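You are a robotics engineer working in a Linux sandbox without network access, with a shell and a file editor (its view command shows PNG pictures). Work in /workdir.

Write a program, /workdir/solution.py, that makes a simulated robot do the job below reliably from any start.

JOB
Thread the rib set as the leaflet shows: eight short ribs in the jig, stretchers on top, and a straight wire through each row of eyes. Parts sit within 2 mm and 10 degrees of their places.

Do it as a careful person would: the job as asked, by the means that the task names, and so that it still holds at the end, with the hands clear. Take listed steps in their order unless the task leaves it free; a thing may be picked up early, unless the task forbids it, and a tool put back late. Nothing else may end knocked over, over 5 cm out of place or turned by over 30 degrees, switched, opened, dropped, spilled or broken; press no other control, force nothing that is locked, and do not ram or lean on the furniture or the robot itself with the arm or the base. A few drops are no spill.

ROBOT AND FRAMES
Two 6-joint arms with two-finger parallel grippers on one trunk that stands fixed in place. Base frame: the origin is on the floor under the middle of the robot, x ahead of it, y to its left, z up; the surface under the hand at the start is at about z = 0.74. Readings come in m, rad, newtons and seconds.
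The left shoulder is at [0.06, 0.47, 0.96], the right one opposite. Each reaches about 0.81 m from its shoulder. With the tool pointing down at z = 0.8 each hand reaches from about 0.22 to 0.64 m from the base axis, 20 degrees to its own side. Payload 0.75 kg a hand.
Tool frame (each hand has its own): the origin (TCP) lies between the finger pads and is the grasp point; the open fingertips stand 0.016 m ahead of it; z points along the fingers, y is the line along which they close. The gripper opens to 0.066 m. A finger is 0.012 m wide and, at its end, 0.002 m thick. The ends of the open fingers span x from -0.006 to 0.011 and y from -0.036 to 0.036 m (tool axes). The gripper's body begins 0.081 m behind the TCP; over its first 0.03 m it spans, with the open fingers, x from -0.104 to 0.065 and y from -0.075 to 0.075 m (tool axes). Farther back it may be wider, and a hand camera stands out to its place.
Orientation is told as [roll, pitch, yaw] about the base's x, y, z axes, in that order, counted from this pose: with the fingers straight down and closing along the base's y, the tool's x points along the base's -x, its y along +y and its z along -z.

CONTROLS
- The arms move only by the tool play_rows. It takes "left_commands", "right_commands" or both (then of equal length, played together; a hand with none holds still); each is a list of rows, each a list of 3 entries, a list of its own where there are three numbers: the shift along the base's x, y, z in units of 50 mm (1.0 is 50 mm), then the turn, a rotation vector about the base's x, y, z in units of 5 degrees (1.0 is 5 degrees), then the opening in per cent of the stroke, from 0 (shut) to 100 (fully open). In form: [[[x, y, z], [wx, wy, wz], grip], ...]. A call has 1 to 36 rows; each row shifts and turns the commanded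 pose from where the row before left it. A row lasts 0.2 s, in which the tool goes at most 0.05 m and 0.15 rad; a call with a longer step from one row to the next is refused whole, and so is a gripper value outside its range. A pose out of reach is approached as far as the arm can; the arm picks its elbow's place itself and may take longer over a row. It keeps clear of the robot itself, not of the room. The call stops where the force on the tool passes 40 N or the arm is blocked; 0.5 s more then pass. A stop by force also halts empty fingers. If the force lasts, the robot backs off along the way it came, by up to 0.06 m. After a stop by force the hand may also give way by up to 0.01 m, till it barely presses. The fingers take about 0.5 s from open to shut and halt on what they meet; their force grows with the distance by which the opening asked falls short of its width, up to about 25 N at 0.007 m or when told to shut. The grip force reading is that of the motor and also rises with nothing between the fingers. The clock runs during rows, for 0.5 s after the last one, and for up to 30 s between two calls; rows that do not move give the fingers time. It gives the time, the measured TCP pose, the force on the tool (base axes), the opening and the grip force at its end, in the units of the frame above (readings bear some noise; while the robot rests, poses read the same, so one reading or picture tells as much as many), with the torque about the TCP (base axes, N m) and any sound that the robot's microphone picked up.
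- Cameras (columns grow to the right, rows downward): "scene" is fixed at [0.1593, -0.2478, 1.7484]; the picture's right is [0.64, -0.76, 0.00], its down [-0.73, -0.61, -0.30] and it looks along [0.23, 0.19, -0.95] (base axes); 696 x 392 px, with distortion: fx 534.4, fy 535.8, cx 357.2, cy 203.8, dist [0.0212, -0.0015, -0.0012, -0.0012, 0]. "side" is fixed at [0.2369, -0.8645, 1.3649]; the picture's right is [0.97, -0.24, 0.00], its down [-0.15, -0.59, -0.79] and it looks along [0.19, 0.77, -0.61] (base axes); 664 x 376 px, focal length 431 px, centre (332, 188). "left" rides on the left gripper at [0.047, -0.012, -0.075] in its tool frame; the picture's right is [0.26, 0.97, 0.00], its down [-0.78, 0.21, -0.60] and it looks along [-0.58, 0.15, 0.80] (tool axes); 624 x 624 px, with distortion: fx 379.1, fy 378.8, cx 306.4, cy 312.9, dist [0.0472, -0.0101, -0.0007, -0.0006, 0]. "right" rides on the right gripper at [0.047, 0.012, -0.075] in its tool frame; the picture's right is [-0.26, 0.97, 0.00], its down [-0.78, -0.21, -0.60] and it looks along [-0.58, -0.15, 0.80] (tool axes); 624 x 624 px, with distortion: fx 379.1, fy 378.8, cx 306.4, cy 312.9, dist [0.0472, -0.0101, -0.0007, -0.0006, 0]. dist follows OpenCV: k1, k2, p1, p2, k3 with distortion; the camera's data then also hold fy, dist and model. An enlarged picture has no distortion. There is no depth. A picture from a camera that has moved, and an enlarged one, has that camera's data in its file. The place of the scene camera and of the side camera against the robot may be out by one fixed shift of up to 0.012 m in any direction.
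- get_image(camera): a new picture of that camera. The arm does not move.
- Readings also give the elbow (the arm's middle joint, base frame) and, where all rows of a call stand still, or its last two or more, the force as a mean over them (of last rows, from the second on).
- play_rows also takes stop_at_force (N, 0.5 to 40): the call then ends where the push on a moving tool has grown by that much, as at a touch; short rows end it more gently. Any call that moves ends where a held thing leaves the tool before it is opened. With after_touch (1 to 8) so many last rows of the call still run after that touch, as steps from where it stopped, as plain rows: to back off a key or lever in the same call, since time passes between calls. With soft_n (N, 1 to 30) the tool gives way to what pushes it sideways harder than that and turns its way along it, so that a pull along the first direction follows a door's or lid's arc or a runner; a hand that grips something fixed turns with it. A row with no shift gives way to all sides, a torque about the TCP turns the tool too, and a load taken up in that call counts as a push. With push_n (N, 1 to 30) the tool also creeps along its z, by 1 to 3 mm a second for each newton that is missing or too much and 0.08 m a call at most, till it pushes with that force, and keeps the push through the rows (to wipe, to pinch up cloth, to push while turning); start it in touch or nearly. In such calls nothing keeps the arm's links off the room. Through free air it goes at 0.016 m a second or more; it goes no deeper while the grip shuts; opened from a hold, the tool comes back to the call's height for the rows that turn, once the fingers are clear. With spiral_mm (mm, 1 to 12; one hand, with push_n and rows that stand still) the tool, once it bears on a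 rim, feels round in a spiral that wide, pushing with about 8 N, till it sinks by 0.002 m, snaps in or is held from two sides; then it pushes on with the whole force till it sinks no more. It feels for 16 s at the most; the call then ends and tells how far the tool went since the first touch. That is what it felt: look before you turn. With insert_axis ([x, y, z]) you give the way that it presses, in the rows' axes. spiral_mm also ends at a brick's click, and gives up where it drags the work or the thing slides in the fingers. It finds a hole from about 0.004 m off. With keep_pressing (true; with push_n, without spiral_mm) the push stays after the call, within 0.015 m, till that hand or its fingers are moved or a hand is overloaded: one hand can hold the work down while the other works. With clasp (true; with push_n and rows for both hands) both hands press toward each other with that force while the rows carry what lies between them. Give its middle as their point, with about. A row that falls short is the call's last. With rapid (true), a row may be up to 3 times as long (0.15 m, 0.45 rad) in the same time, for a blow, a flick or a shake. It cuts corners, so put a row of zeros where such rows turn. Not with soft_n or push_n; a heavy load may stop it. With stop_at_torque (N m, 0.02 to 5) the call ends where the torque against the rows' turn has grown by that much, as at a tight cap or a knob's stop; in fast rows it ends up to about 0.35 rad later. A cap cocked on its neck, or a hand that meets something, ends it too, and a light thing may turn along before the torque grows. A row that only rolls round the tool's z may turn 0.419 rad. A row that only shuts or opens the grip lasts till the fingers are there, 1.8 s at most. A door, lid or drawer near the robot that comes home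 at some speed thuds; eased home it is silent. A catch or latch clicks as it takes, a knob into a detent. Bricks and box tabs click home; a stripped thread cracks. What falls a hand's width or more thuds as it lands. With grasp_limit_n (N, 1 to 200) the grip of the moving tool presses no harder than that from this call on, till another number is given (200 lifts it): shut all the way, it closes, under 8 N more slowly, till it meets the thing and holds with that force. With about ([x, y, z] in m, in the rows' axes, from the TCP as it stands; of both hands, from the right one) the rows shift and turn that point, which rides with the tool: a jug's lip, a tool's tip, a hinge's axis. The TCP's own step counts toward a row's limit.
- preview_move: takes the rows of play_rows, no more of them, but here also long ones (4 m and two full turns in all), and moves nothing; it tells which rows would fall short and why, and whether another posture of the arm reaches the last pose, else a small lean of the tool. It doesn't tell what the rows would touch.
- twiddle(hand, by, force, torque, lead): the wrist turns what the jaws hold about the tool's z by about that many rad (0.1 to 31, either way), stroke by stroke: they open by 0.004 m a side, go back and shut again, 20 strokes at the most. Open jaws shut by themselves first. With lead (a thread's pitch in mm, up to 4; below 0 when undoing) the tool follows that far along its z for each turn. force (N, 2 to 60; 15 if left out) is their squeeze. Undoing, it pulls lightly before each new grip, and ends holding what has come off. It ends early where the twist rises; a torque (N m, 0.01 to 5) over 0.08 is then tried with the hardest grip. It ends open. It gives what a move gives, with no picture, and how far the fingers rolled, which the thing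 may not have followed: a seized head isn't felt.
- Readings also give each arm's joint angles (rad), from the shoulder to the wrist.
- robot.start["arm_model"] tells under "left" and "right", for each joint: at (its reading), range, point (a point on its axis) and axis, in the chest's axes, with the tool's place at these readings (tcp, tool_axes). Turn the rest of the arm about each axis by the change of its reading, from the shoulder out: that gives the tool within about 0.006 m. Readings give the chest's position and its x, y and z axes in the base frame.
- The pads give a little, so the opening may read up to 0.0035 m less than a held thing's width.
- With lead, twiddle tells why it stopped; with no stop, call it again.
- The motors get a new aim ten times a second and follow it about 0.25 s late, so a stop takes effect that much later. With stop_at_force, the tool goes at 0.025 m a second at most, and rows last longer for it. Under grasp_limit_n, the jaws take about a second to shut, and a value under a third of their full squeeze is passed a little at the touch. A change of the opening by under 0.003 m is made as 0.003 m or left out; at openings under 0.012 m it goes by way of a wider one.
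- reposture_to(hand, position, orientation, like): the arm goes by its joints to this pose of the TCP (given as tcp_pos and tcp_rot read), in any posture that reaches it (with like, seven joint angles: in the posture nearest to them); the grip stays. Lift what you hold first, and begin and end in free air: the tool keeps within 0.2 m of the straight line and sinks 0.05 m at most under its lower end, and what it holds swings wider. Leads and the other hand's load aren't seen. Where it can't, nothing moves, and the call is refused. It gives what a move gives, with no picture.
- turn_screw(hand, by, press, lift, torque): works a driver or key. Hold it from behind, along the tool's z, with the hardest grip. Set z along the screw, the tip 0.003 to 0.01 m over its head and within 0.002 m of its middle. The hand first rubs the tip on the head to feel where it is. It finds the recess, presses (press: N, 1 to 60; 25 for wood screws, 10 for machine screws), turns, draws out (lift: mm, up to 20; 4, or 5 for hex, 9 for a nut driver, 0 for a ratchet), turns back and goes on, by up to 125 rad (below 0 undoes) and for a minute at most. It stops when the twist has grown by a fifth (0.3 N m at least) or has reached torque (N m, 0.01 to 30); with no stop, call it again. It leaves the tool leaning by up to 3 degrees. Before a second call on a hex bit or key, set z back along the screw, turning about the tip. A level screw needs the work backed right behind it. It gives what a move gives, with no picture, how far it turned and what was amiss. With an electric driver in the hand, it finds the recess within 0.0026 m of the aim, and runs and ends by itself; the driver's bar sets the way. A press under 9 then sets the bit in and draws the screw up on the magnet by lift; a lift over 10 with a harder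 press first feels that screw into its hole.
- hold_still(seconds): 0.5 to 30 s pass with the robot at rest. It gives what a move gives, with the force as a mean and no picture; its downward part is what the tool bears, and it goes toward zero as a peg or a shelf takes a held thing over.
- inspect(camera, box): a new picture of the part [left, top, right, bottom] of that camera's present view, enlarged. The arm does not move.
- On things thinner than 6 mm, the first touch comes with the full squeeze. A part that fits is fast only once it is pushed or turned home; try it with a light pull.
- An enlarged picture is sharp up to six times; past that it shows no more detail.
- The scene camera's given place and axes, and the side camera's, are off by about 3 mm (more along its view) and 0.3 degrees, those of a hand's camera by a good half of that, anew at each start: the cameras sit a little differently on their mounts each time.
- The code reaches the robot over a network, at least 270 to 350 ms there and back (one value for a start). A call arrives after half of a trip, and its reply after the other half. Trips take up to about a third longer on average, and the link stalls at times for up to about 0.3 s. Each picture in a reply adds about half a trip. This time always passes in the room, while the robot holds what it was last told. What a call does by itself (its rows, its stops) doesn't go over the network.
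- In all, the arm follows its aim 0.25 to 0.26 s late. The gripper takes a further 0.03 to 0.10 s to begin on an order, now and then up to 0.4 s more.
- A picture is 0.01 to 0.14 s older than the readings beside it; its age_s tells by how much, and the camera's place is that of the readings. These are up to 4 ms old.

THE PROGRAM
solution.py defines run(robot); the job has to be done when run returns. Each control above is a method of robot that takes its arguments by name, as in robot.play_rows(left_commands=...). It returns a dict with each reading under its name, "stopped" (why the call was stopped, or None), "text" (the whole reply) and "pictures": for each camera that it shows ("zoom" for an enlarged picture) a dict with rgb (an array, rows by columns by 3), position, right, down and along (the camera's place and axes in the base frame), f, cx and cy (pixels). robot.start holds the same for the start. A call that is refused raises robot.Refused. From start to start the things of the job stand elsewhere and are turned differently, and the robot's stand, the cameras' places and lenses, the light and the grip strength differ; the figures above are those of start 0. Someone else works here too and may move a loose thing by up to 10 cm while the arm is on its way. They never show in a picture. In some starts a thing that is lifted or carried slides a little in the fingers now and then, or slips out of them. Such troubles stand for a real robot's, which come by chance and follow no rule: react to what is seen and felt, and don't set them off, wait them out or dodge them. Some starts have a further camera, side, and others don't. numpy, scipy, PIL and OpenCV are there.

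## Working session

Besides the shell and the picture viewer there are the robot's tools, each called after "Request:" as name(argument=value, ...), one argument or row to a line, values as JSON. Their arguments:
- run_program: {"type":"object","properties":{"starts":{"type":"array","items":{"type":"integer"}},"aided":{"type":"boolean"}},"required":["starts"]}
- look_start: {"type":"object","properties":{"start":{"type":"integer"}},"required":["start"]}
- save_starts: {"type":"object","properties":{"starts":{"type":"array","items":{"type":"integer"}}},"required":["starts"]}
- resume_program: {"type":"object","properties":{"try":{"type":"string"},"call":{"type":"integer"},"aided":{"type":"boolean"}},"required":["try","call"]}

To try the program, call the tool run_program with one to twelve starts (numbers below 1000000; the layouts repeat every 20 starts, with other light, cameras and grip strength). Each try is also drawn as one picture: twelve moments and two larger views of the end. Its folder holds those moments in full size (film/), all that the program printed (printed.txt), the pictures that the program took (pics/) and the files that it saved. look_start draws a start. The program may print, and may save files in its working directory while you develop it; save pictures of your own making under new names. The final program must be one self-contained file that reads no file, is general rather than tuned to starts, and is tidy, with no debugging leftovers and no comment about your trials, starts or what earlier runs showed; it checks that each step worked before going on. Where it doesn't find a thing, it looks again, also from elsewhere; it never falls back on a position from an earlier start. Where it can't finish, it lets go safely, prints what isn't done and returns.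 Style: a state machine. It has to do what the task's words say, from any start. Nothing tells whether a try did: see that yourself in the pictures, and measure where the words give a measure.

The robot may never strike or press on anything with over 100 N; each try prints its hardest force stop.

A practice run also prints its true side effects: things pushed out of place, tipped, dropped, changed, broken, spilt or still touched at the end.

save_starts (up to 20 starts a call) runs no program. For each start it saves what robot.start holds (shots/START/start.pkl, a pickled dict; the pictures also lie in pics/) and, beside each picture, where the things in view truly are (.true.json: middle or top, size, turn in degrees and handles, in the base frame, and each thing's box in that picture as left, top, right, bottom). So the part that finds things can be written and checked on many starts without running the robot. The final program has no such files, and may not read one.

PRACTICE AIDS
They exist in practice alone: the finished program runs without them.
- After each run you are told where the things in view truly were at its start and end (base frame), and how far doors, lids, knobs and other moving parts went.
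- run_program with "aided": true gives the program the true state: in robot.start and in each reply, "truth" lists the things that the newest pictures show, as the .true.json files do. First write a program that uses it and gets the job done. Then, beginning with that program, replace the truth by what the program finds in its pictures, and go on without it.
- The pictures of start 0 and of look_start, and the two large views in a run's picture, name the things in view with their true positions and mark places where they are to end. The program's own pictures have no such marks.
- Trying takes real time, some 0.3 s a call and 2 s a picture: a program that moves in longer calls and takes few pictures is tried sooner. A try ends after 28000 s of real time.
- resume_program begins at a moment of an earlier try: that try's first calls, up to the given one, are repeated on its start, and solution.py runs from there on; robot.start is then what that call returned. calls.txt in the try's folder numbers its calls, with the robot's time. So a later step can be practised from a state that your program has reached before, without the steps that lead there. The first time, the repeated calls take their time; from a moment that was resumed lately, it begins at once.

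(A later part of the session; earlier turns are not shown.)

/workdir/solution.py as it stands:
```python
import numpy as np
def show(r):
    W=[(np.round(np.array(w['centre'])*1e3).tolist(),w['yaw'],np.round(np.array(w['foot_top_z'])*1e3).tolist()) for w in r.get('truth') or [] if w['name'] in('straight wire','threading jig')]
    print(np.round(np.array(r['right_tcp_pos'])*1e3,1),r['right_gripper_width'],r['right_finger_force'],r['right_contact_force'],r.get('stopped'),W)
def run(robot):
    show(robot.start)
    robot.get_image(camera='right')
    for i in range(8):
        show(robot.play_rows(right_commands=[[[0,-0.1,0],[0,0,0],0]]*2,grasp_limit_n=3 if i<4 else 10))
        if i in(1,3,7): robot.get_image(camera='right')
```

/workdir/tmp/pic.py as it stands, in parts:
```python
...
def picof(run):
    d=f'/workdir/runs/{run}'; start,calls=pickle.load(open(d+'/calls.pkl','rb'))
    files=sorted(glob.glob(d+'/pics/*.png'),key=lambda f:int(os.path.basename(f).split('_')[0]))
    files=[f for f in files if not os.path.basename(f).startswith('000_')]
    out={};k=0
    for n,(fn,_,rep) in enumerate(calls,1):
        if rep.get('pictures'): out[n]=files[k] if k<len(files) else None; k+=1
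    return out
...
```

```bash
cd /workdir; sed -n '1,135p' runs/013_start37/log.txt | grep -v "rows\|bands\|gap\|part rib\|fit RIB\|ALONG\|TRUTH s" | cut -c1-150; echo; sed -n '2465,2486p' runs/013_start37/log.txt | cut -c1-170
```

```text
   0    0.0     TRUTH threading jig [ 410. -115.  756.] -90.0 [210. 320.  32.]
   0    0.0     TRUTH long rib holder [410. 145. 754.] -90.0 [205. 300.  29.]
   0    0.0     TRUTH wire holder [ 409. -398.  750.] -90.0 [230.  75.  21.]
   0    0.0 STATE calibrate slot None [] real 0
   0    0.0   fit 4 n 108 share 0.90 weak 0.74 [0.50 -1.56 2.26 |2.0 2.5 -0.7] sd [0.04 0.04 0.13 |1.9 1.7 1.2]
   0    0.0   fit 4 n 108 share 0.86 weak 0.66 [-2.42 0.80 2.28 |0.4 -1.5 -3.9] sd [0.05 0.04 0.15 |2.0 1.7 1.3]
   0    0.0   PLACE jig True (array([ 394., -116.]), np.float64(0.0))
   0    0.0   PLACE rib holder True (array([398., 140.]), np.float64(0.0))
   0    0.0   PLACE wire holder True (array([ 398., -400.]), np.float64(-90.0))
   0    0.0 STATE survey slot None [] real 3
   1    5.5   travel l at [291. 472. 960.] miss [-1.00 1.70 -0.30 |2.0 0.0 0.0] q [ 0.01 -0.36  2.28 -0.    1.23  0.01]
   2   11.9     TRUTH rib set leaflet [753. -93. 873.] -86.0 [420. 193. 265.]
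   2   11.9   travel r at [ 370. -238.  896.] miss [-0.22 -0.81 0.89 |3.9 3.8 -1.4] q [ 0.56  0.06  2.12  0.26  0.66 -2.24]
   3   11.9   fit 98 n 288 share 0.83 weak 0.72 [17.59 -0.72 -3.65 |-27.4 -29.2 17.3] sd [0.09 0.11 0.09 |1.8 1.2 1.0]
   3   11.9   sight jig ok
   4   18.9   travel r at [ 290. -472.  961.] miss [0.50 -2.10 -0.60 |1.0 2.0 -4.0] q [-0.01 -0.37  2.28 -0.    1.23 -0.01]
   5   25.2   travel l at [382.  16. 893.] miss [-0.27 -1.49 3.80 |-2.8 -0.1 0.3] q [-0.94  0.55  1.38 -0.05  0.86  1.71]
   6   25.2   fit 98 n 373 share 0.81 weak 0.71 [5.94 -9.78 3.56 |-19.6 -11.0 -10.6] sd [0.08 0.08 0.07 |1.3 1.1 0.8]
   6   25.2   sight jig ok
   7   30.5     TRUTH red cloth [743. 295. 761.] None [0.]
   7   30.5   travel l at [381. 257. 898.] miss [-0.83 2.07 0.77 |1.7 1.8 1.8] q [-0.49  0.05  2.13 -0.29  0.66  2.33]
   8   30.5   fit 53 n 158 share 0.77 weak 0.34 [8.46 6.73 2.01 |-8.2 -7.3 -6.3] sd [0.08 0.10 0.16 |2.6 2.4 1.1]
   8   30.5   fit 53 n 158 share 0.77 weak 0.33 [8.46 6.73 2.02 |-8.3 -7.1 -6.3] sd [0.08 0.10 0.16 |2.6 2.5 1.1]
   8   30.5   fit 53 n 158 share 0.77 weak 0.34 [8.46 6.73 2.02 |-8.3 -7.2 -6.3] sd [0.08 0.10 0.16 |2.6 2.4 1.1]
   8   30.5   fit 53 n 158 share 0.77 weak 0.33 [8.46 6.73 2.02 |-8.4 -7.1 -6.3] sd [0.08 0.10 0.16 |2.6 2.5 1.1]
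   8   30.5   sight rib holder FAILED
   9   37.7   travel l at [290. 470. 960.] miss [0.30 -0.20 0.20 |-4.0 4.0 0.0] q [-0.   -0.37  2.28  0.    1.23 -0.01]
  12   42.0   travel l at [ 329.  147. 1030.] miss [1.30 -2.90 0.40 |-3.0 -0.0 2.0] q [-0.88  0.21  1.4   0.    1.53 -0.88]
  13   42.0   PLACE rib holder True (array([398., 140.]), np.float64(0.0))
  14   49.5   travel l at [381. 259. 899.] miss [0.09 1.00 -0.81 |-3.2 2.8 -1.0] q [-0.49  0.05  2.13 -0.3   0.66  2.34]
  15   49.5   fit 53 n 162 share 0.75 weak 0.31 [8.36 6.77 1.99 |-7.8 -7.6 -5.8] sd [0.08 0.11 0.17 |2.7 2.6 1.1]
  15   49.5   fit 53 n 163 share 0.76 weak 0.33 [8.36 6.76 2.00 |-8.1 -7.5 -5.9] sd [0.08 0.11 0.17 |2.7 2.5 1.1]
  15   49.5   fit 53 n 162 share 0.75 weak 0.32 [8.37 6.77 1.99 |-7.9 -7.5 -5.8] sd [0.08 0.11 0.17 |2.7 2.6 1.1]
  15   49.5   fit 53 n 162 share 0.75 weak 0.32 [8.37 6.77 1.99 |-7.9 -7.4 -5.8] sd [0.08 0.11 0.17 |2.7 2.6 1.1]
  15   49.5   sight rib holder FAILED
  16   56.7   travel l at [290. 469. 960.] miss [0.00 -1.10 0.20 |0.0 -5.0 5.0] q [-0.   -0.37  2.29 -0.    1.22  0.  ]
  17   60.1   travel r at [ 331. -150. 1028.] miss [-0.80 -0.50 2.40 |11.0 5.0 3.0] q [ 0.87  0.21  1.4  -0.    1.54  0.87]
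  18   60.1   PLACE rib holder True (array([398., 140.]), np.float64(0.0))
  19   64.6   travel r at [ 290. -469.  960.] miss [-0.20 0.80 -0.40 |-3.0 -3.0 2.0] q [ 0.   -0.37  2.28  0.    1.22  0.  ]
  20   70.9   travel l at [382. 260. 896.] miss [1.09 0.19 1.36 |-3.2 3.5 -2.8] q [-0.49  0.05  2.14 -0.3   0.65  2.34]
  21   70.9   fit 53 n 164 share 0.74 weak 0.26 [8.22 6.96 1.61 |-6.6 -8.4 -4.7] sd [0.08 0.11 0.17 |2.8 2.7 1.1]
  21   70.9   fit 53 n 164 share 0.74 weak 0.26 [8.22 6.96 1.61 |-6.7 -8.3 -4.7] sd [0.08 0.11 0.17 |2.8 2.7 1.1]
  21   70.9   fit 53 n 164 share 0.74 weak 0.26 [8.22 6.96 1.62 |-6.8 -8.1 -4.8] sd [0.08 0.11 0.17 |2.8 2.7 1.1]
  21   70.9   fit 53 n 164 share 0.74 weak 0.26 [8.22 6.95 1.62 |-6.8 -8.3 -4.7] sd [0.08 0.11 0.17 |2.8 2.7 1.1]
  21   70.9   sight rib holder FAILED
  22   78.5   travel l at [ 429.  330. 1030.] miss [0.60 0.00 -0.10 |2.0 -2.0 -2.0] q [-0.36  0.12  1.52 -0.    1.5  -0.36]
  23   78.5   PLACE rib holder True (array([398., 140.]), np.float64(0.0))
  24   86.0   travel l at [381. 259. 897.] miss [-0.18 0.91 0.65 |1.7 -0.8 3.0] q [-0.49  0.05  2.13 -0.3   0.66  2.34]
  25   86.0   fit 53 n 162 share 0.75 weak 0.25 [8.42 6.71 1.64 |-6.2 -9.4 -5.6] sd [0.08 0.11 0.17 |2.8 2.8 1.1]
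  25   86.0   fit 53 n 162 share 0.75 weak 0.25 [8.42 6.70 1.65 |-6.3 -9.3 -5.7] sd [0.08 0.11 0.17 |2.9 2.8 1.1]
  25   86.0   fit 53 n 162 share 0.75 weak 0.25 [8.42 6.70 1.65 |-6.4 -9.3 -5.7] sd [0.08 0.11 0.17 |2.8 2.8 1.1]
  25   86.0   fit 53 n 162 share 0.75 weak 0.25 [8.42 6.70 1.65 |-6.3 -9.2 -5.7] sd [0.08 0.11 0.17 |2.8 2.8 1.1]
  25   86.0   sight rib holder FAILED
  26   93.7   travel l at [290. 470. 960.] miss [0.10 0.10 0.40 |-4.0 5.0 2.0] q [-0.   -0.36  2.28  0.    1.23 -0.  ]
  27   96.5   travel r at [ 430. -332. 1030.] miss [0.40 -1.60 -0.30 |5.0 3.0 -0.0] q [ 0.36  0.12  1.51 -0.    1.51  0.36]
  28   96.5   PLACE rib holder True (array([398., 140.]), np.float64(0.0))
  29  100.3   travel r at [ 290. -469.  960.] miss [-0.50 1.10 0.40 |0.0 -5.0 5.0] q [ 0.   -0.37  2.29 -0.    1.22  0.01]
  30  106.8   travel l at [380. 258. 898.] miss [-0.71 1.02 0.15 |0.8 1.9 -1.3] q [-0.49  0.05  2.13 -0.29  0.66  2.33]
  31  106.8   fit 53 n 160 share 0.77 weak 0.29 [7.06 7.45 1.22 |-5.3 -5.3 -5.6] sd [0.08 0.11 0.17 |2.8 2.6 1.1]
  31  106.8   fit 53 n 160 share 0.77 weak 0.29 [7.06 7.45 1.22 |-5.3 -5.4 -5.6] sd [0.08 0.11 0.17 |2.8 2.6 1.1]
  31  106.8   fit 53 n 160 share 0.77 weak 0.29 [7.06 7.45 1.22 |-5.3 -5.4 -5.6] sd [0.08 0.11 0.17 |2.8 2.6 1.1]
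  31  106.8   fit 53 n 160 share 0.76 weak 0.29 [7.07 7.44 1.23 |-5.5 -5.2 -5.6] sd [0.08 0.11 0.17 |2.8 2.6 1.1]
  31  106.8   sight rib holder FAILED
  31  106.8 PRINT Setback: the rib holder is not to be found.
  31  106.8 STATE recover slot None [] real 124
  31  106.8 STATE survey slot None [] real 124
  32  114.3   travel l at [289. 470. 960.] miss [0.70 -0.10 0.00 |-2.0 -2.0 3.0] q [-0.   -0.37  2.29  0.    1.22  0.  ]
  33  120.7   travel r at [ 393. -246.  897.] miss [-0.56 0.82 0.03 |0.6 -3.8 0.2] q [ 0.52  0.1   2.06  0.23  0.68 -2.28]
  34  120.7   fit 98 n 375 share 0.86 weak 0.77 [-2.17 0.12 -0.17 |-0.2 3.6 4.0] sd [0.06 0.08 0.06 |1.1 0.9 0.7]
  34  120.7   sight jig ok
  35  127.7   travel r at [ 291. -470.  960.] miss [-0.70 -0.50 -0.40 |-2.0 -2.0 -4.0] q [-0.   -0.37  2.28  0.    1.22 -0.01]

 629 1656.6   wire_end 1 1.35
 629 1656.6   ALONG True [-114.71    0.45   27.42]
 630 1658.8     TRUTH straight wire [ 295. -115.  767.] -90.0 [220.   1.   1.]
 630 1658.8   rows l 4 w 0.0 ff 23.7 F [3.1, -5.0, -2.3] 
 630 1658.8   move l at [296.  13. 772.] miss [-0.06 0.00 0.58 |1.5 0.2 -2.2] q [-0.96  0.68  1.63 -0.65  0.64  2.64]
 630 1658.8 STATE check_wire slot 7 [('r', -66, 10)] real 2114
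 631 1662.2   rows r 13 w 66.0 ff 0.0 F [3.8, 0.9, 0.4] 
 631 1662.2   travel r at [ 290. -470.  959.] miss [0.00 0.30 0.60 |-0.0 -4.0 -3.0] q [ 0.   -0.37  2.29  0.    1.22 -0.  ]
 632 1665.9   rows l 14 w 66.0 ff 0.0 F [-0.3, 1.1, -2.2] 
 632 1665.9   travel l at [334. -12. 844.] miss [-0.34 -0.01 1.00 |-1.0 -0.1 -4.3] q [-0.99  0.59  1.52 -0.31  0.64  2.84]
 633 1665.9   fit 98 n 380 share 0.67 weak 0.59 [0.07 -0.13 -0.07 |-4.1 5.5 2.5] sd [0.12 0.08 0.32 |1.4 1.9 0.8]
 633 1665.9   sight jig ok
 634 1669.4   rows l 10 w 66.0 ff 0.1 F [-1.0, 4.7, 0.5] 
 634 1669.4   travel l at [247.  -6. 834.] miss [-1.22 0.20 -0.67 |-2.5 -0.8 -2.2] q [-1.35  0.73  1.28  0.43  1.23  2.22]
 635 1669.4   fit 98 n 393 share 0.54 weak 0.46 [-0.40 -0.18 -1.01 |1.7 2.0 -1.7] sd [0.06 0.12 0.35 |2.0 1.9 0.9]
 635 1669.4   fit 98 n 393 share 0.54 weak 0.45 [-0.41 -0.19 -1.11 |2.1 2.4 -1.9] sd [0.07 0.12 0.39 |2.2 2.1 0.9]
 635 1669.4   sight jig FAILED
 635 1669.4 PRINT Setback: the jig is not where it was.
 635 1669.4 STATE recover slot 7 [('r', -66, 10)] real 2123
 636 1671.3   rows l 1 w 66.0 ff 0.0 F [-0.3, 5.3, 0.8] 
 637 1673.3   rows l 6 w 66.0 ff 0.0 F [0.2, 0.5, -2.7] 
 637 1673.3   move l at [233. -12. 870.] miss [0.51 -0.26 0.74 |3.8 2.2 0.2] q [-1.38  0.69  1.22  0.42  1.33  2.23]
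```

```bash
cd /workdir; python3 - <<'E'
import cv2,numpy as np,glob
fs=[glob.glob('runs/013_start37/o%04d_*.jpg'%n)[0] for n in (8,635)]
cv2.imwrite('tmp/m.png',np.hstack([cv2.resize(cv2.imread(f),(936,936)) for f in fs]))
E
sed -n 1,336p src/p2_vision.py
```

```text
# --------------------------------------------------------------------------------------------------------- vision

class View:
    """A picture with its camera.  `hidden` lists the shapes, with their poses to the camera, that cover parts of it."""

    def __init__(self, picture, place=None, hidden=()):
        self.rgb = np.asarray(picture["rgb"])
        self.height, self.width = self.rgb.shape[:2]
        self.f = np.array([picture["f"], picture.get("fy") or picture["f"]], float)
        self.centre = np.array([picture["cx"], picture["cy"]], float)
        self.dist = np.zeros(5) if picture.get("dist") is None else np.array(picture["dist"], float)
        self.place = self.stated_place(picture) if place is None else place
        self.hidden = list(hidden)
        self.tone = np.log(cv2.GaussianBlur(self.rgb.astype(np.float32), (0, 0), 0.7) + 60)
        self.arm = self.joints = None

    @staticmethod
    def stated_place(picture):
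        axes = np.array([picture["right"], picture["down"], picture["along"]], float).T
        return pose(Rotation.from_matrix(axes).as_matrix(), np.array(picture["position"]) * 1000)

    def project(self, points):
        x, y = np.moveaxis(points[..., :2] / np.maximum(points[..., 2:], 1e-3), -1, 0)
        r = np.minimum(x * x + y * y, 2.5)
        k1, k2, p1, p2, k3 = self.dist
        x, y, gain = np.clip(x, -5, 5), np.clip(y, -5, 5), 1 + r * (k1 + r * (k2 + r * k3))
        bent = [x * gain + 2 * p1 * x * y + p2 * (r + 2 * x * x), y * gain + p1 * (r + 2 * y * y) + 2 * p2 * x * y]
        return np.stack(bent, -1) * self.f + self.centre

    def inside(self, pixels, margin=3):
        return ((pixels > margin) & (pixels < (self.width - 1 - margin, self.height - 1 - margin))).all(-1)

    def shows(self, points, others=()):
        """Which of the points, given to the camera, are in the picture and not covered."""
        points = np.reshape(points, (-1, 3))
        depth = cast(self.hidden + list(others), points / np.maximum(points[:, 2:], 1e-3))[0]
        return (points[:, 2] > 15) & self.inside(self.project(points)) & (depth > points[:, 2] - 0.3)

    def motion(self, points, normals):
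        """How far each point moves along its normal in the picture for a twist in the camera's frame."""
        pull = np.c_[normals, -(normals * points[:, :2]).sum(1) / points[:, 2]] * (self.f[0] / points[:, 2:])
        return np.c_[pull, np.cross(points, pull)]

    def across(self, pixels, normals, reach):
        """The tones along each normal, from -reach to reach pixels."""
        offsets, along = np.arange(-reach, reach + 1), normals[:, ::-1] * (1, -1)
        return sum(sample(self.tone, (pixels + k * along)[:, None] + offsets[:, None] * normals[:, None])
                   for k in (-2, 0, 2)) / 3


def sample(image, pixels):
    pixels = pixels.astype(np.float32)
    return cv2.remap(image, pixels[..., 0], pixels[..., 1], cv2.INTER_LINEAR, borderMode=cv2.BORDER_REPLICATE)


def cast(scene, rays):
    """The depth, normal and stuff of the first solid that each ray (x, y, 1) meets."""
    depth, normal, stuff = np.full(len(rays), np.inf), np.zeros((len(rays), 3)), np.zeros(len(rays), int)
    for shape, place in scene:
        origin, local = inverse(place)[:3, 3], rays @ place[:3, :3]
        for corners, planes, what in shape.solids:
            seen = apply(place, corners)
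            near = np.arange(len(rays) if seen[:, 2].max() > 1 else 0)
            if seen[:, 2].min() > 1:
                flat = seen[:, :2] / seen[:, 2:]
                (x0, y0), (x1, y1) = flat.min(0), flat.max(0)
                near = np.flatnonzero((rays[:, 0] >= x0) & (rays[:, 0] <= x1) & (rays[:, 1] >= y0) & (rays[:, 1] <= y1))
            if len(near):
                slope = local[near] @ planes[:, :3].T
                slope[slope == 0] = 1e-12
                meet = -(planes[:, :3] @ origin + planes[:, 3]) / slope
                entries = np.where(slope < 0, meet, -np.inf)
                entry = entries.max(1)
                hit = (entry < np.where(slope > 0, meet, np.inf).min(1)) & (entry > 0) & (entry < depth[near])
                near = near[hit]
                depth[near], normal[near], stuff[near] = entry[hit], planes[entries[hit].argmax(1), :3], what
    return depth, normal, stuff


AGAINST_WOOD = np.array([1.6, 0.4, -1])     # a measure of light in which a grey gleam on a rod counts as dark


def edge_tables():
    """For each pair of stuffs: the change of tone across their edge where it is known, and whether to use the edge."""
    change, usable = np.zeros((7, 7, 3)), np.ones((7, 7), bool)
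    lighter, warmer = np.ones(3) / 3 ** 0.5, np.array([2, -1, -1]) / 6 ** 0.5
    for dark in (ROD, FINGER):
        change[dark], change[:, dark] = lighter, -lighter
    change[NOTHING, WOOD], change[WOOD, NOTHING] = warmer, -warmer
    change[ROD, WOOD], change[WOOD, ROD] = AGAINST_WOOD, -AGAINST_WOOD
    usable[MASK] = usable[:, MASK] = usable[FINGER, FINGER] = usable[ROD, ROD] = False
    return change, usable


TONE_CHANGE, USABLE = edge_tables()


class Edges:
    """Points on those edges of a shape that a view should show."""

    def __init__(self, view, shape, place, others, gap=7):
        self.view = view
        a, b = apply(place, shape.edges[:, 0]), apply(place, shape.edges[:, 1])
        low, high = np.zeros(len(a)), np.ones(len(a))
        (left, top), (right, bottom) = -view.centre / view.f, ((view.width, view.height) - view.centre) / view.f
        for plane in ((0, 0, 1, -15), (1, 0, -left, 0), (-1, 0, right, 0), (0, 1, -top, 0), (0, -1, bottom, 0)):
            da, db = a @ plane[:3] + plane[3], b @ plane[:3] + plane[3]
            cross = da / np.where(da == db, 1e-9, da - db)
            low, high = np.where(da < 0, np.maximum(low, cross), low), np.where(db < 0, np.minimum(high, cross), high)
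            high[(da < 0) & (db < 0)] = -1
        a, b = (a + (b - a) * low[:, None])[high > low], (a + (b - a) * high[:, None])[high > low]
        span = (b[:, :2] / b[:, 2:] - a[:, :2] / a[:, 2:]) * view.f[0]
        length = np.linalg.norm(span, axis=1)
        count = np.where(length > 4, np.maximum(1, length // gap), 0).astype(int)
        i = np.repeat(np.arange(len(a)), count)
        part = (np.arange(len(i)) - np.repeat(np.cumsum(count) - count, count) + 0.5) / count[i]
        part = part * a[i, 2] / (part * a[i, 2] + (1 - part) * b[i, 2])
        points, normals = a[i] + (b - a)[i] * part[:, None], span[i, ::-1] * (-1, 1) / length[i, None]
        aside = np.c_[normals, np.zeros(len(i))] / view.f[0]
        at_foot = (shape.base == PLATE) & (np.abs(apply(inverse(place), points)[:, 2]) < 1e-6)
        margin = np.where(at_foot, 6, 1.5)[:, None]     # the thin plate's lower edge blurs into its upper one
        rays = np.concatenate([points / points[:, 2:] + aside * step for step in (-margin, -0.02, 0.02, margin)])
        depth, face, stuff = cast([(shape, place), *others, *view.hidden], rays)
        depth, face, stuff = depth.reshape(4, -1), face.reshape(4, -1, 3), stuff.reshape(4, -1)
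        alike, flat = stuff[:-1] == stuff[1:], np.abs(face[:-1] - face[1:]).sum(2) < 0.3
        keep = (np.abs(depth[1:3].min(0) - points[:, 2]) < 0.5) & alike[0] & alike[2]
        keep &= (~alike[1] & ~at_foot) | (flat[0] & ~flat[1] & flat[2])
        keep &= USABLE[stuff[1], stuff[2]] & view.inside(view.project(points))
        self.points, self.normals = apply(inverse(place), points[keep]), normals[keep]
        self.pixels, self.stuff = view.project(points[keep]), stuff[1:3, keep]

    def __len__(self):
        return len(self.points)

    def strength(self, reach):
        """How much of an edge of the right kind there is at each offset from -reach - 1 to reach + 1."""
        tones = self.view.across(self.pixels, self.normals, reach + 2)
        step, wanted = tones[:, 2:] - tones[:, :-2], TONE_CHANGE[self.stuff[0], self.stuff[1]]
        signed = np.einsum("ijk,ik->ij", step, wanted)
        return np.where(wanted.any(1)[:, None], signed, np.linalg.norm(step, axis=2)) / 1.73


class Ridges:
    """Points on the axis of a wire where a view should show it, as a thin bright line."""

    def __init__(self, view, shape, place, others, stations=np.arange(3 - WIRE_END, WIRE_END - 2)):
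        points = np.outer(stations, (1, 0, 0))
        self.shown = view.shows(apply(place, points), others)
        self.view, self.points = view, points[self.shown]
        seen = apply(place, self.points)
        self.pixels = view.project(seen)
        along = view.project(seen + place[:3, 0]) - self.pixels
        self.normals = along[:, ::-1] * (-1, 1) / np.linalg.norm(along, axis=1, keepdims=True)
        self.flank = np.minimum(np.rint(WIRE_RADIUS * view.f[0] / seen[:, 2] + 1.5), 12).astype(int)

    def __len__(self):
        return len(self.points)

    def strength(self, reach):
        """How much brighter than both its flanks each offset from -reach - 1 to reach + 1 is."""
        light = self.view.across(self.pixels, self.normals, reach + 13) @ (-0.5, 0, 1.5)     # steel is bluer than wood
        rows, at = np.arange(len(light))[:, None], np.arange(12, 2 * reach + 15)
        flanks = [light[rows, at + way * self.flank[:, None]] for way in (-1, 1)]
        return light[:, at] - np.maximum(*flanks)


def wire_end(view, place, way, others):
    """How far a wire's end at this side reaches past where `place` has it, or None if the view doesn't show that."""
    past = np.arange(-30, 30, 0.25)
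    line = Ridges(view, None, place, others, way * (WIRE_END + past))
    if len(line) < 40:
        return None
    past, bright = past[line.shown], line.strength(1).max(1)
    last = np.cumsum(np.minimum(bright, 0.14) - 0.07).argmax()
    clear = 10 < last < len(past) - 10 and past[last + 10] - past[last - 10] < 5.5
    return past[last] - 0.4 if clear else None


def joint_gap(view, place, others):
    """How far along a rib its joint, a gap in the dark rod, lies from where `place` has it; None if it doesn't show."""
    past, pattern = np.arange(-40, 40, 0.25), np.r_[[-1 / 32] * 16, [1 / 46] * 46, [-1 / 32] * 16]
    points = apply(place, np.outer(past, (1, 0, 0)))
    tones, shown = sample(view.tone, view.project(points)[None])[0], view.shows(points, others)
    if shown.sum() < 100:
        return None
    odd = np.minimum(np.linalg.norm(tones - np.median(tones[shown], 0), axis=1) / 0.4, 1)
    score = np.nan_to_num(np.convolve(np.where(shown, odd, np.nan), pattern, "valid"))
    return past[score.argmax()] + (len(pattern) - 1) / 8 if score.max() > 0.5 else None


def dark_band(view, place, stations, others):
    """How much darker than both its sides a band along a rib is, and how wide it is."""
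    points, offsets = apply(place, np.outer(stations, (1, 0, 0))), np.arange(-5, 9.1, 0.5)
    up = np.cross(points, place[:3, 0])
    up *= np.sign(up @ place[:3, 2])[:, None] / np.linalg.norm(up, axis=1, keepdims=True)
    grid = points + offsets[:, None, None] * up
    shown = view.shows(grid, others).reshape(len(offsets), -1).all(0)
    if shown.sum() < 5:
        return np.nan, np.nan
    tones = np.median(sample(view.tone, view.project(grid))[:, shown], axis=1)
    light = tones @ AGAINST_WOOD
    ground = min(light[:6].max(), light[-6:].max())
    depth = max(ground - light.min(), 1e-3)
    return depth, 0.5 * np.clip(4 * (ground - light) / depth - 1.2, 0, 1).sum()


def summits(strength):
    middle = strength[:, 1:-1]
    return np.where((middle > strength[:, :-2]) & (middle >= strength[:, 2:]), middle, 0)


def candidates(strength, reach):
    """The offsets of the four strongest peaks on each line, and how much each can be trusted."""
    peaks, rows = summits(strength), np.arange(len(strength))[:, None]
    order = np.argsort(-peaks, 1)[:, :4]
    a, b, c = (strength[rows, order + k] for k in range(3))
    fine = np.clip(0.5 * (a - c) / np.minimum(a - 2 * b + c, -1e-6), -0.5, 0.5)
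    return order - reach + fine, np.clip((peaks[rows, order] - 0.012) / 0.04, 0, 1)


def search(strength, motion, reach, rng):
    """The unit-normal step that lays the points on the strongest peaks, by a cross-entropy search."""
    chosen = rng.permutation(len(motion))[:400]
    score = np.sqrt(np.clip((summits(strength[chosen]) - 0.012) / 0.12, 0, 1)).astype(np.float32)
    motion, offsets = motion[chosen].astype(np.float32), np.arange(2 * reach + 1)
    pool = rng.normal(size=(2500, 6)) * 1.3
    for blur in np.geomspace(max(reach / 6, 1.5), 1.2, 7):
        soft = (score[:, None] * np.exp(-0.5 * ((offsets[:, None] - offsets) / blur) ** 2).astype(np.float32)).max(2)
        soft -= 0.7 * soft.mean(1, keepdims=True)
        soft[:, [0, -1]] = 0
        at = np.clip(np.rint(pool.astype(np.float32) @ motion.T).astype(int) + reach, 0, 2 * reach)
        value = soft.ravel()[at + np.arange(len(soft)) * len(offsets)].mean(1) - 0.002 * (pool ** 2).sum(1)
        best = pool[np.argsort(-value)[:40]]
        step = np.linalg.cholesky(np.linalg.inv(motion.T @ motion / len(motion) / (0.45 * blur) ** 2 + 4 * np.eye(6)))
        pool = np.r_[best, np.repeat(best, 20, 0) + rng.normal(size=(800, 6)) @ step.T]
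    return best[0]


class Fit:
    """Fits a shape to one or more views, from a guess of its pose with a covariance in the shape's own frame.

    `sights` pairs each view with the pose of the guess's frame to its camera.  `share` is the part of the expected
    edges that was found, and `weakest` that part among the edges that fix the worst-supported direction.
    """

    TRUST = 1.5     # in one edge point, per square pixel

    def __init__(self, shape, sights, guess, cov, others=(), kind=Edges, seed=0):
        self.shape, self.sights, self.others, self.kind = shape, sights, others, kind
        self.pose, self.info, self.count, self.share, self.weakest = guess, np.zeros((6, 6)), 0, 0.0, 0.0
        rng, prior = np.random.default_rng(seed), np.linalg.inv(cov)
        for scale in (1, 0.3):
            marks, root = self.marks(), np.linalg.cholesky(cov) * scale
            if not marks:
                return
            motion = self.motion(marks) @ root
            reach = int(min(70, 3.2 * np.percentile(np.linalg.norm(motion, axis=1), 85)))
            if reach > 3:
                strength = np.concatenate([part.strength(reach + 2) for part, _ in marks])
                self.pose = self.pose @ from_twist(root @ search(strength, motion, reach + 2, rng))
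        for reach in (5, 3):
            marks = self.marks()
            if not marks:
                return
            offsets, trust = candidates(np.concatenate([part.strength(reach) for part, _ in marks]), reach)
            for width in np.maximum(np.array([0.6, 0.45, 0.33, 0.25, 0.2]) * reach, 1):
                miss = offsets - self.moved(marks)[:, None]
                weight = trust / (1 + (miss / width) ** 2) ** 2
                miss, weight = miss[np.arange(len(miss)), weight.argmax(1)], weight.max(1)
                motion = self.motion(marks)
                self.info = self.TRUST * motion.T @ (motion * weight[:, None])
                pull = self.TRUST * motion.T @ (weight * miss) - prior @ to_twist(inverse(guess) @ self.pose)
                self.pose = self.pose @ from_twist(np.linalg.solve(self.info + prior, pull))
        self.count, self.share, self.weights, self.found = len(weight), weight.mean(), weight, marks
        self.weakest = eigh(self.info + prior, self.TRUST * motion.T @ motion + prior, eigvals_only=True)[0]
        self.cov = np.linalg.inv(self.info + prior)

    def marks(self):
        marks = [(self.kind(view, self.shape, frame @ self.pose, [(s, frame @ t) for s, t in self.others]), frame)
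                 for view, frame in self.sights]
        return [(part, frame) for part, frame in marks if len(part) > 3]

    def motion(self, marks):
        return np.concatenate([part.view.motion(apply(frame @ self.pose, part.points), part.normals)
                               @ adjoint(frame @ self.pose) for part, frame in marks])

    def moved(self, marks):
        return np.concatenate([((part.view.project(apply(frame @ self.pose, part.points)) - part.pixels)
                                * part.normals).sum(1) for part, frame in marks])


class ColourMap:
    """The table from above, as several views show it: how much each cell looks like table, wood or bare metal."""

    CELL, CORNER, SIZE = 4.0, np.array([130.0, -680.0]), (160, 330)
    TINTS = {"table": (0.0, 0.0), "wood": (0.62, -0.2), "metal": (0.33, 0.24)}      # red and blue, against the table

    def __init__(self, views):
        cells = self.CORNER + self.CELL * np.stack(np.indices(self.SIZE), -1)
        ground = np.dstack([cells, np.full(self.SIZE, TABLE + 7)])
        self.votes = {name: np.zeros(self.SIZE, np.float32) for name in self.TINTS}
        total = np.full(self.SIZE, 0.3, np.float32)
        for view in views:
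            points = apply(inverse(view.place), ground)
            colour = np.log(sample(cv2.blur(view.rgb, (3, 3)), view.project(points)) + 4.0)
            tint, light = colour[..., [0, 2]] - colour[..., [1]], colour[..., 1]
            seen = view.shows(points).reshape(self.SIZE)
            green = seen & (tint[..., 0] < -0.18) & (tint[..., 1] < -0.08) & (light > 3.8)
            if green.sum() < 200:
                continue
            tint, light = tint - np.median(tint[green], 0), light - np.median(light[green])
            away = np.stack([np.linalg.norm(tint - centre, axis=-1) for centre in self.TINTS.values()])
            seen &= (away.min(0) < 0.25) & (light > np.where(away.argmin(0) == 2, -0.1, -0.6))
            for k, name in enumerate(self.TINTS):
                self.votes[name] += seen & (away.argmin(0) == k)
            total += seen
        for name in self.TINTS:
            self.votes[name] /= total

    def find(self, tint, half_length, half_width):
        """The best place for a board of this tint and size with table around it, and its score up to 1."""
        radius = int((np.hypot(half_length, half_width) + 30) / self.CELL)
        grid = self.CELL * (np.stack(np.indices((2 * radius + 1,) * 2), -1) - radius)
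        inner = 2 * self.votes[tint] - sum(self.votes.values())
        outer = self.votes["table"] - self.votes[tint]
        best = (-1, None)
        for angle in np.arange(-90, 90, 2.5):
            beyond = (np.abs(grid @ turn("z", angle)[:2, :2]) - (half_length, half_width)).max(-1)
            score = sum(0.5 * cv2.filter2D(votes, -1, (part / part.sum()).astype(np.float32), borderType=0)
                        for votes, part in ((inner, beyond < -2), (outer, (beyond > 2) & (beyond < 26))))
            if score.max() > best[0]:
                x, y = self.CORNER + self.CELL * np.array(np.unravel_index(score.argmax(), self.SIZE))
                best = (float(score.max()), shift(x, y, TABLE) @ turn("z", angle))
        return best
```

View /workdir/tmp/m.png

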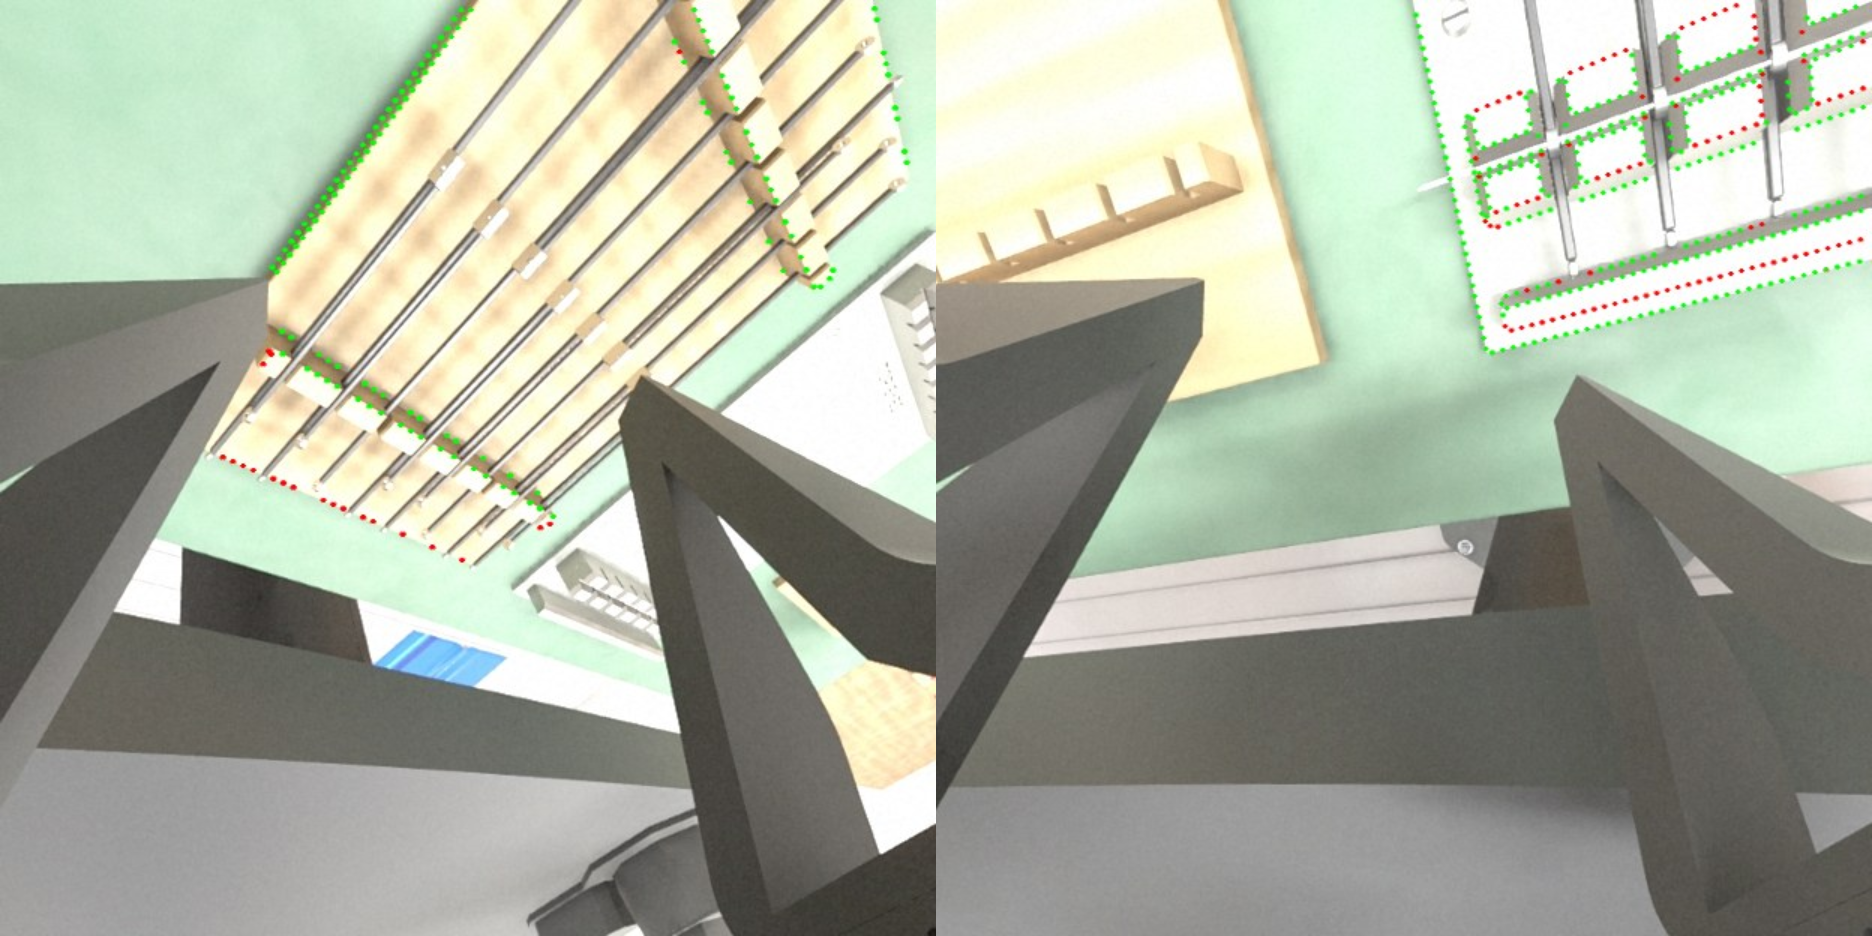

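```bash
cd /workdir; python3 - <<'E'
import cv2,numpy as np,glob,sys
sys.path.insert(0,'tmp'); from pic import picof
f=glob.glob('runs/013_start37/o0008_*.jpg')[0]; a=cv2.imread(f)[200:400,130:380]; b=cv2.imread(picof('013_start37')[8])[200:400,130:380]
cv2.imwrite('tmp/m.png',np.hstack([cv2.resize(x,None,fx=3.6,fy=3.6,interpolation=cv2.INTER_CUBIC) for x in(a,b)]))
E
sed -n '135,175p' runs/013_start37/log.txt | grep "fit 53" | head -5; cat replay.py | head -40
```

```text
  39  139.5   fit 53 n 155 share 0.74 weak 0.25 [8.12 8.55 1.35 |-7.1 -6.3 -11.6] sd [0.09 0.11 0.18 |2.9 3.0 1.2]
  39  139.5   fit 53 n 155 share 0.75 weak 0.25 [8.12 8.54 1.32 |-6.9 -6.8 -11.5] sd [0.09 0.11 0.18 |2.9 3.0 1.2]
  39  139.5   fit 53 n 155 share 0.75 weak 0.25 [8.12 8.55 1.34 |-6.9 -6.4 -11.5] sd [0.09 0.11 0.18 |2.9 3.0 1.2]
"""Offline replay of a recorded try with that try's own solution.py; returns module and events."""
import sys,os,glob,pickle,json,importlib.util,cv2,numpy as np
def loadpic(path):
    d=json.load(open(path+'.json')); d['rgb']=cv2.imread(path+'.png')[:,:,::-1].copy(); return d
class End(BaseException): pass
class Fake:
    class Refused(Exception): pass
    def __init__(s,run):
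        s.dir=f'/workdir/runs/{run}'; s.start,s.calls=pickle.load(open(s.dir+'/calls.pkl','rb')); s.n=0
        files=sorted(f[:-4] for f in glob.glob(s.dir+'/pics/*.png'))
        files.sort(key=lambda f:int(os.path.basename(f).split('_')[0]))
        s.start=dict(s.start,pictures={f.split('_')[-1]:loadpic(f) for f in files if os.path.basename(f).startswith('000_')})
        s.files=[f for f in files if not os.path.basename(f).startswith('000_')]
        s.picof={}; k=0
        for n,(fn,_,rep) in enumerate(s.calls,1):
            if rep.get('pictures'): s.picof[n]=s.files[k] if k<len(s.files) else None; k+=1
    def __getattr__(s,name):
        def call(**k):
            if s.n>=len(s.calls): raise End()
            fn,kk,rep=s.calls[s.n]; s.n+=1
            if fn!=name: print('diverged at',s.n,fn,name); raise End()
            if rep.get('pictures'): rep=dict(rep,pictures={c:loadpic(s.picof[s.n]) for c in rep['pictures']})
            return rep
        return call
def module(path):
    spec=importlib.util.spec_from_file_location('m',path); m=importlib.util.module_from_spec(spec); spec.loader.exec_module(m); return m
```

View /workdir/tmp/m.png

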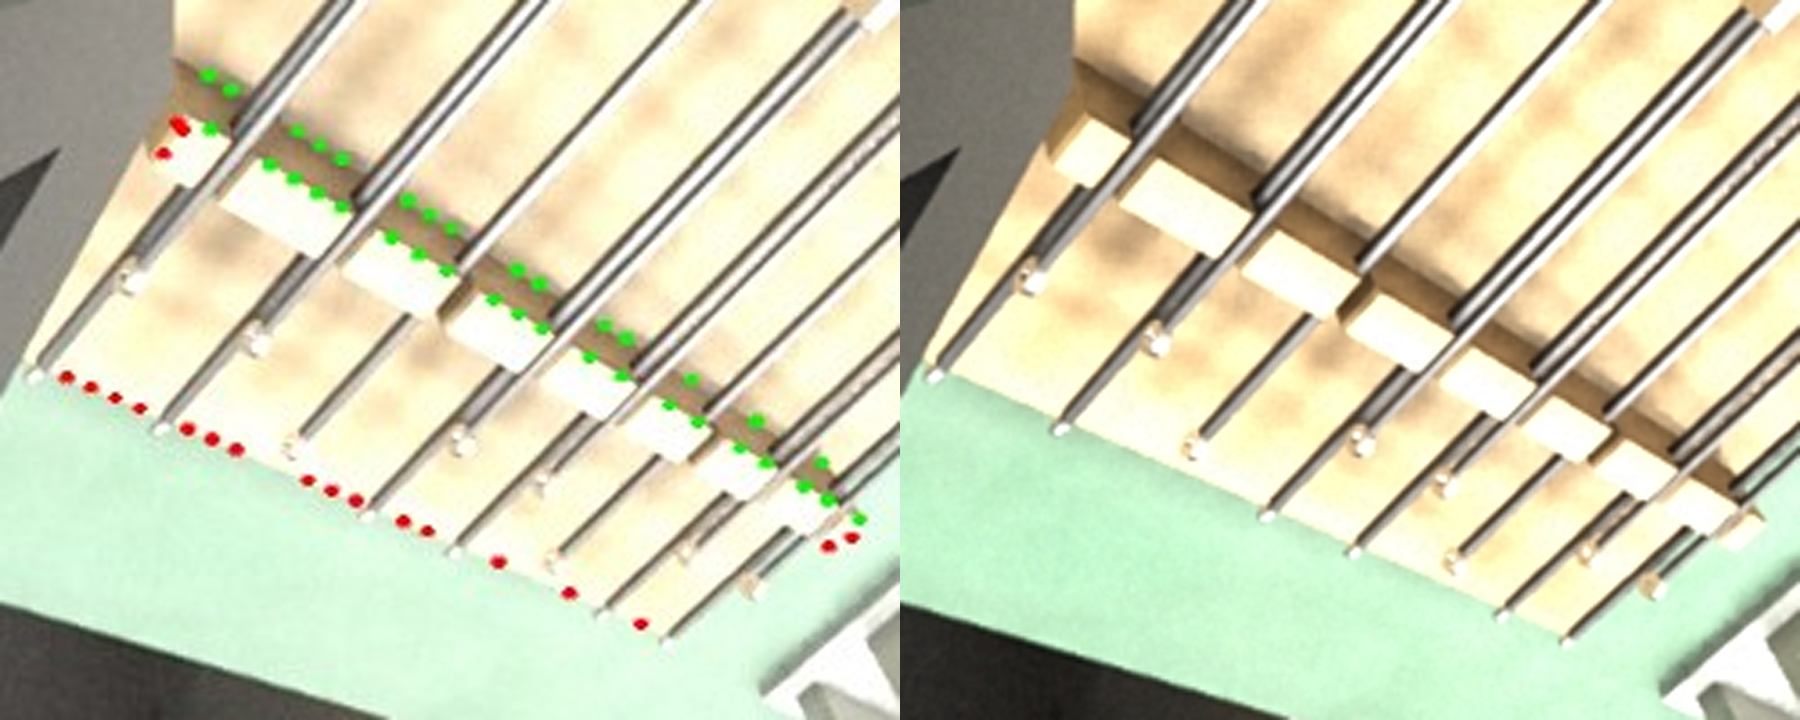

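```bash
cd /workdir; sed -n '1440,1517p' runs/013_start36/log.txt | grep "TRUTH s\|SEATED\|STATE\|PRINT" | cut -c1-150; echo ...;  sed -n '1517,1800p' runs/013_start36/log.txt | grep "TRUTH s\|SEATED . F\|STATE\|PRINT" | cut -c1-150; sed -n '1630,1639p' runs/013_start36/log.txt | cut -c1-170; echo 46; sed -n '798,810p' runs/013_start46/log.txt | cut -c1-170; grep -n "DOWN . False" runs/013_start4[067]/log.txt
```

```text
 366  990.6 STATE survey slot 7 [('r', -65, 25)] real 1275
 371 1009.0   SEATED 0 True [-0.   -0.12 -0.42 -0.   -0.16  0.2 ]
 371 1009.0   SEATED 1 True [ 0.   -0.11 -0.53 -0.   -0.33  0.28]
 371 1009.0   SEATED 2 True [ 0.    0.17 -0.62 -0.   -0.24  0.25]
 371 1009.0   SEATED 3 True [ 0.   -0.15 -0.63 -0.    0.29  0.28]
 371 1009.0   SEATED 4 True [ 0.   -0.02 -0.57 -0.   -0.25  0.13]
 371 1009.0   SEATED 5 False [ 0.05 -6.29  6.97 -0.07 -1.16  1.68]
 371 1009.0   SEATED 6 True [ 0.    0.23 -0.27 -0.    0.12  0.01]
 371 1009.0   SEATED 7 True [-0.    0.09 -0.17 -0.   -0.17  0.01]
 371 1009.0 PRINT Setback: a rib seems to have left its slot.
 371 1009.0 STATE recover slot 7 [('r', -65, 25)] real 1295
...
 371 1009.0 STATE recover slot 7 [('r', -65, 25)] real 1295
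 371 1009.0 STATE survey slot 7 [('r', -65, 25)] real 1295
 377 1036.3   SEATED 5 False [ 0.05 -6.58  7.22 -0.09 -1.15  1.65]
 381 1049.1 STATE choose slot 7 [('r', -65, 25)] real 1337
 381 1049.1 STATE take_rib slot 5 [('r', -66, 15)] real 1337
 384 1058.7 PRINT Setback: the rib is not where it was.
 384 1058.7 STATE recover slot 5 [('r', -66, 15)] real 1346
 386 1062.4 STATE survey slot 5 [('r', -66, 15)] real 1348
 392 1086.3   SEATED 5 False [ 0.07 -6.58  7.33 -0.08 -0.91  1.33]
 397 1105.0 STATE choose slot 5 [('r', -66, 15)] real 1395
 397 1105.0 STATE take_rib slot 5 [('r', -66, 5)] real 1395
 400 1115.9 PRINT Setback: the rib is not where it was.
 400 1115.9 STATE recover slot 5 [('r', -66, 5)] real 1404
 402 1119.5 STATE survey slot 5 [('r', -66, 5)] real 1407
 381 1049.1   doubt r jig 1.4
 382 1054.5   rows l 14 w 65.6 ff 0.0 F [3.5, -1.3, 1.0] 
 382 1054.5   travel l at [291. 470. 960.] miss [-0.70 0.30 0.20 |2.0 2.0 -4.0] q [ 0.   -0.36  2.28 -0.    1.23 -0.  ]
 383 1058.7   rows r 17 w 66.0 ff 0.0 F [-2.5, -4.2, 0.7] 
 383 1058.7   travel r at [330. -56. 834.] miss [1.46 0.50 -0.02 |2.0 -1.8 3.6] q [ 1.07  0.57  1.53 -0.22  0.94  1.15]
 384 1058.7   fit 98 n 500 share 0.77 weak 0.68 [-0.09 0.16 0.50 |1.5 -0.2 -1.2] sd [0.04 0.05 0.08 |0.8 0.5 0.3]
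 384 1058.7   sight jig ok
 384 1058.7   fit RIB n 96 share 0.28 weak 0.14 [-0.00 -0.66 0.12 |31.6 0.6 2.6] sd [1.00 0.13 0.49 |25.5 3.0 1.3]
 384 1058.7   part rib [-114.94  -39.95   29.05  134.9   -33.77   22.72] roll 0.0
 384 1058.7 PRINT Setback: the rib is not where it was.
46
 234  590.8   move r at [394.  89. 780.] miss [-6.07 2.18 -7.55 |-9.1 -7.3 14.2] q [ 1.19  1.22  0.56 -0.59  1.16  1.42]
 235  592.5   rows r 4 w 14.9 ff 0.0 F [-6.2, -14.3, 3.4] 
 235  592.5   move r at [393.  88. 780.] miss [-5.22 1.15 -7.68 |-3.3 -2.1 11.2] q [ 1.19  1.22  0.56 -0.59  1.17  1.42]
 236  592.5   fit 53 n 142 share 0.69 weak 0.26 [-0.15 0.29 -0.35 |0.3 1.6 1.8] sd [0.16 0.19 0.16 |1.5 0.8 1.7]
 236  592.5   fit 53 n 142 share 0.70 weak 0.26 [-0.21 0.37 -0.30 |0.9 1.7 2.5] sd [0.17 0.21 0.17 |1.7 0.8 1.9]
 236  592.5   sight rib holder ok
 236  592.5   fit RIB n 83 share 0.80 weak 0.62 [-0.00 -0.15 -0.05 |-84.8 0.1 2.8] sd [1.00 0.11 0.49 |9.5 2.9 0.9]
 236  592.5   part rib [-115.    -60.31   20.06  135.    -59.75   20.69] roll -0.0
 237  594.9   rows r 4 w 14.9 ff 0.1 F [1.1, 2.7, 1.3] 
 237  594.9   move r at [391.  84. 768.] miss [3.03 -2.65 1.00 |6.3 4.7 -7.1] q [ 1.19  1.22  0.59 -0.59  1.15  1.41]
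 238  596.2   rows r 3 w 14.9 ff 0.1 F [-5.0, -9.1, 2.4] 
 238  596.2 PRINT Setback: the right arm has stopped: out of reach.
 238  596.2 STATE recover slot 7 [('r', -65, 35)] real 804
runs/013_start40/log.txt:1716: 416 1184.0   DOWN 4 False [ 1.27  2.31 11.21  1.25  2.09 14.11]
runs/013_start40/log.txt:1727: 420 1189.6   DOWN 4 False [ 1.89  1.26 10.51  1.88  1.46 12.49]
runs/013_start40/log.txt:1740: 424 1195.2   DOWN 4 False [ 0.38  0.89 10.48  0.38  0.86 10.82]
runs/013_start46/log.txt:195:  31   91.9   DOWN 0 False [ 1.42 -0.6   1.92  1.41 -2.97  2.26]
runs/013_start46/log.txt:207:  35   98.0   DOWN 0 False [ 1.44 -0.83  8.17  1.41 -4.21  9.59]
runs/013_start46/log.txt:226:  42  107.6   DOWN 0 False [ 1.11 -1.09  8.63  1.11 -2.19  9.89]
runs/013_start47/log.txt:395:  89  246.8   DOWN 3 False [-0.63  0.29  0.76 -0.64  2.47  0.66]
```

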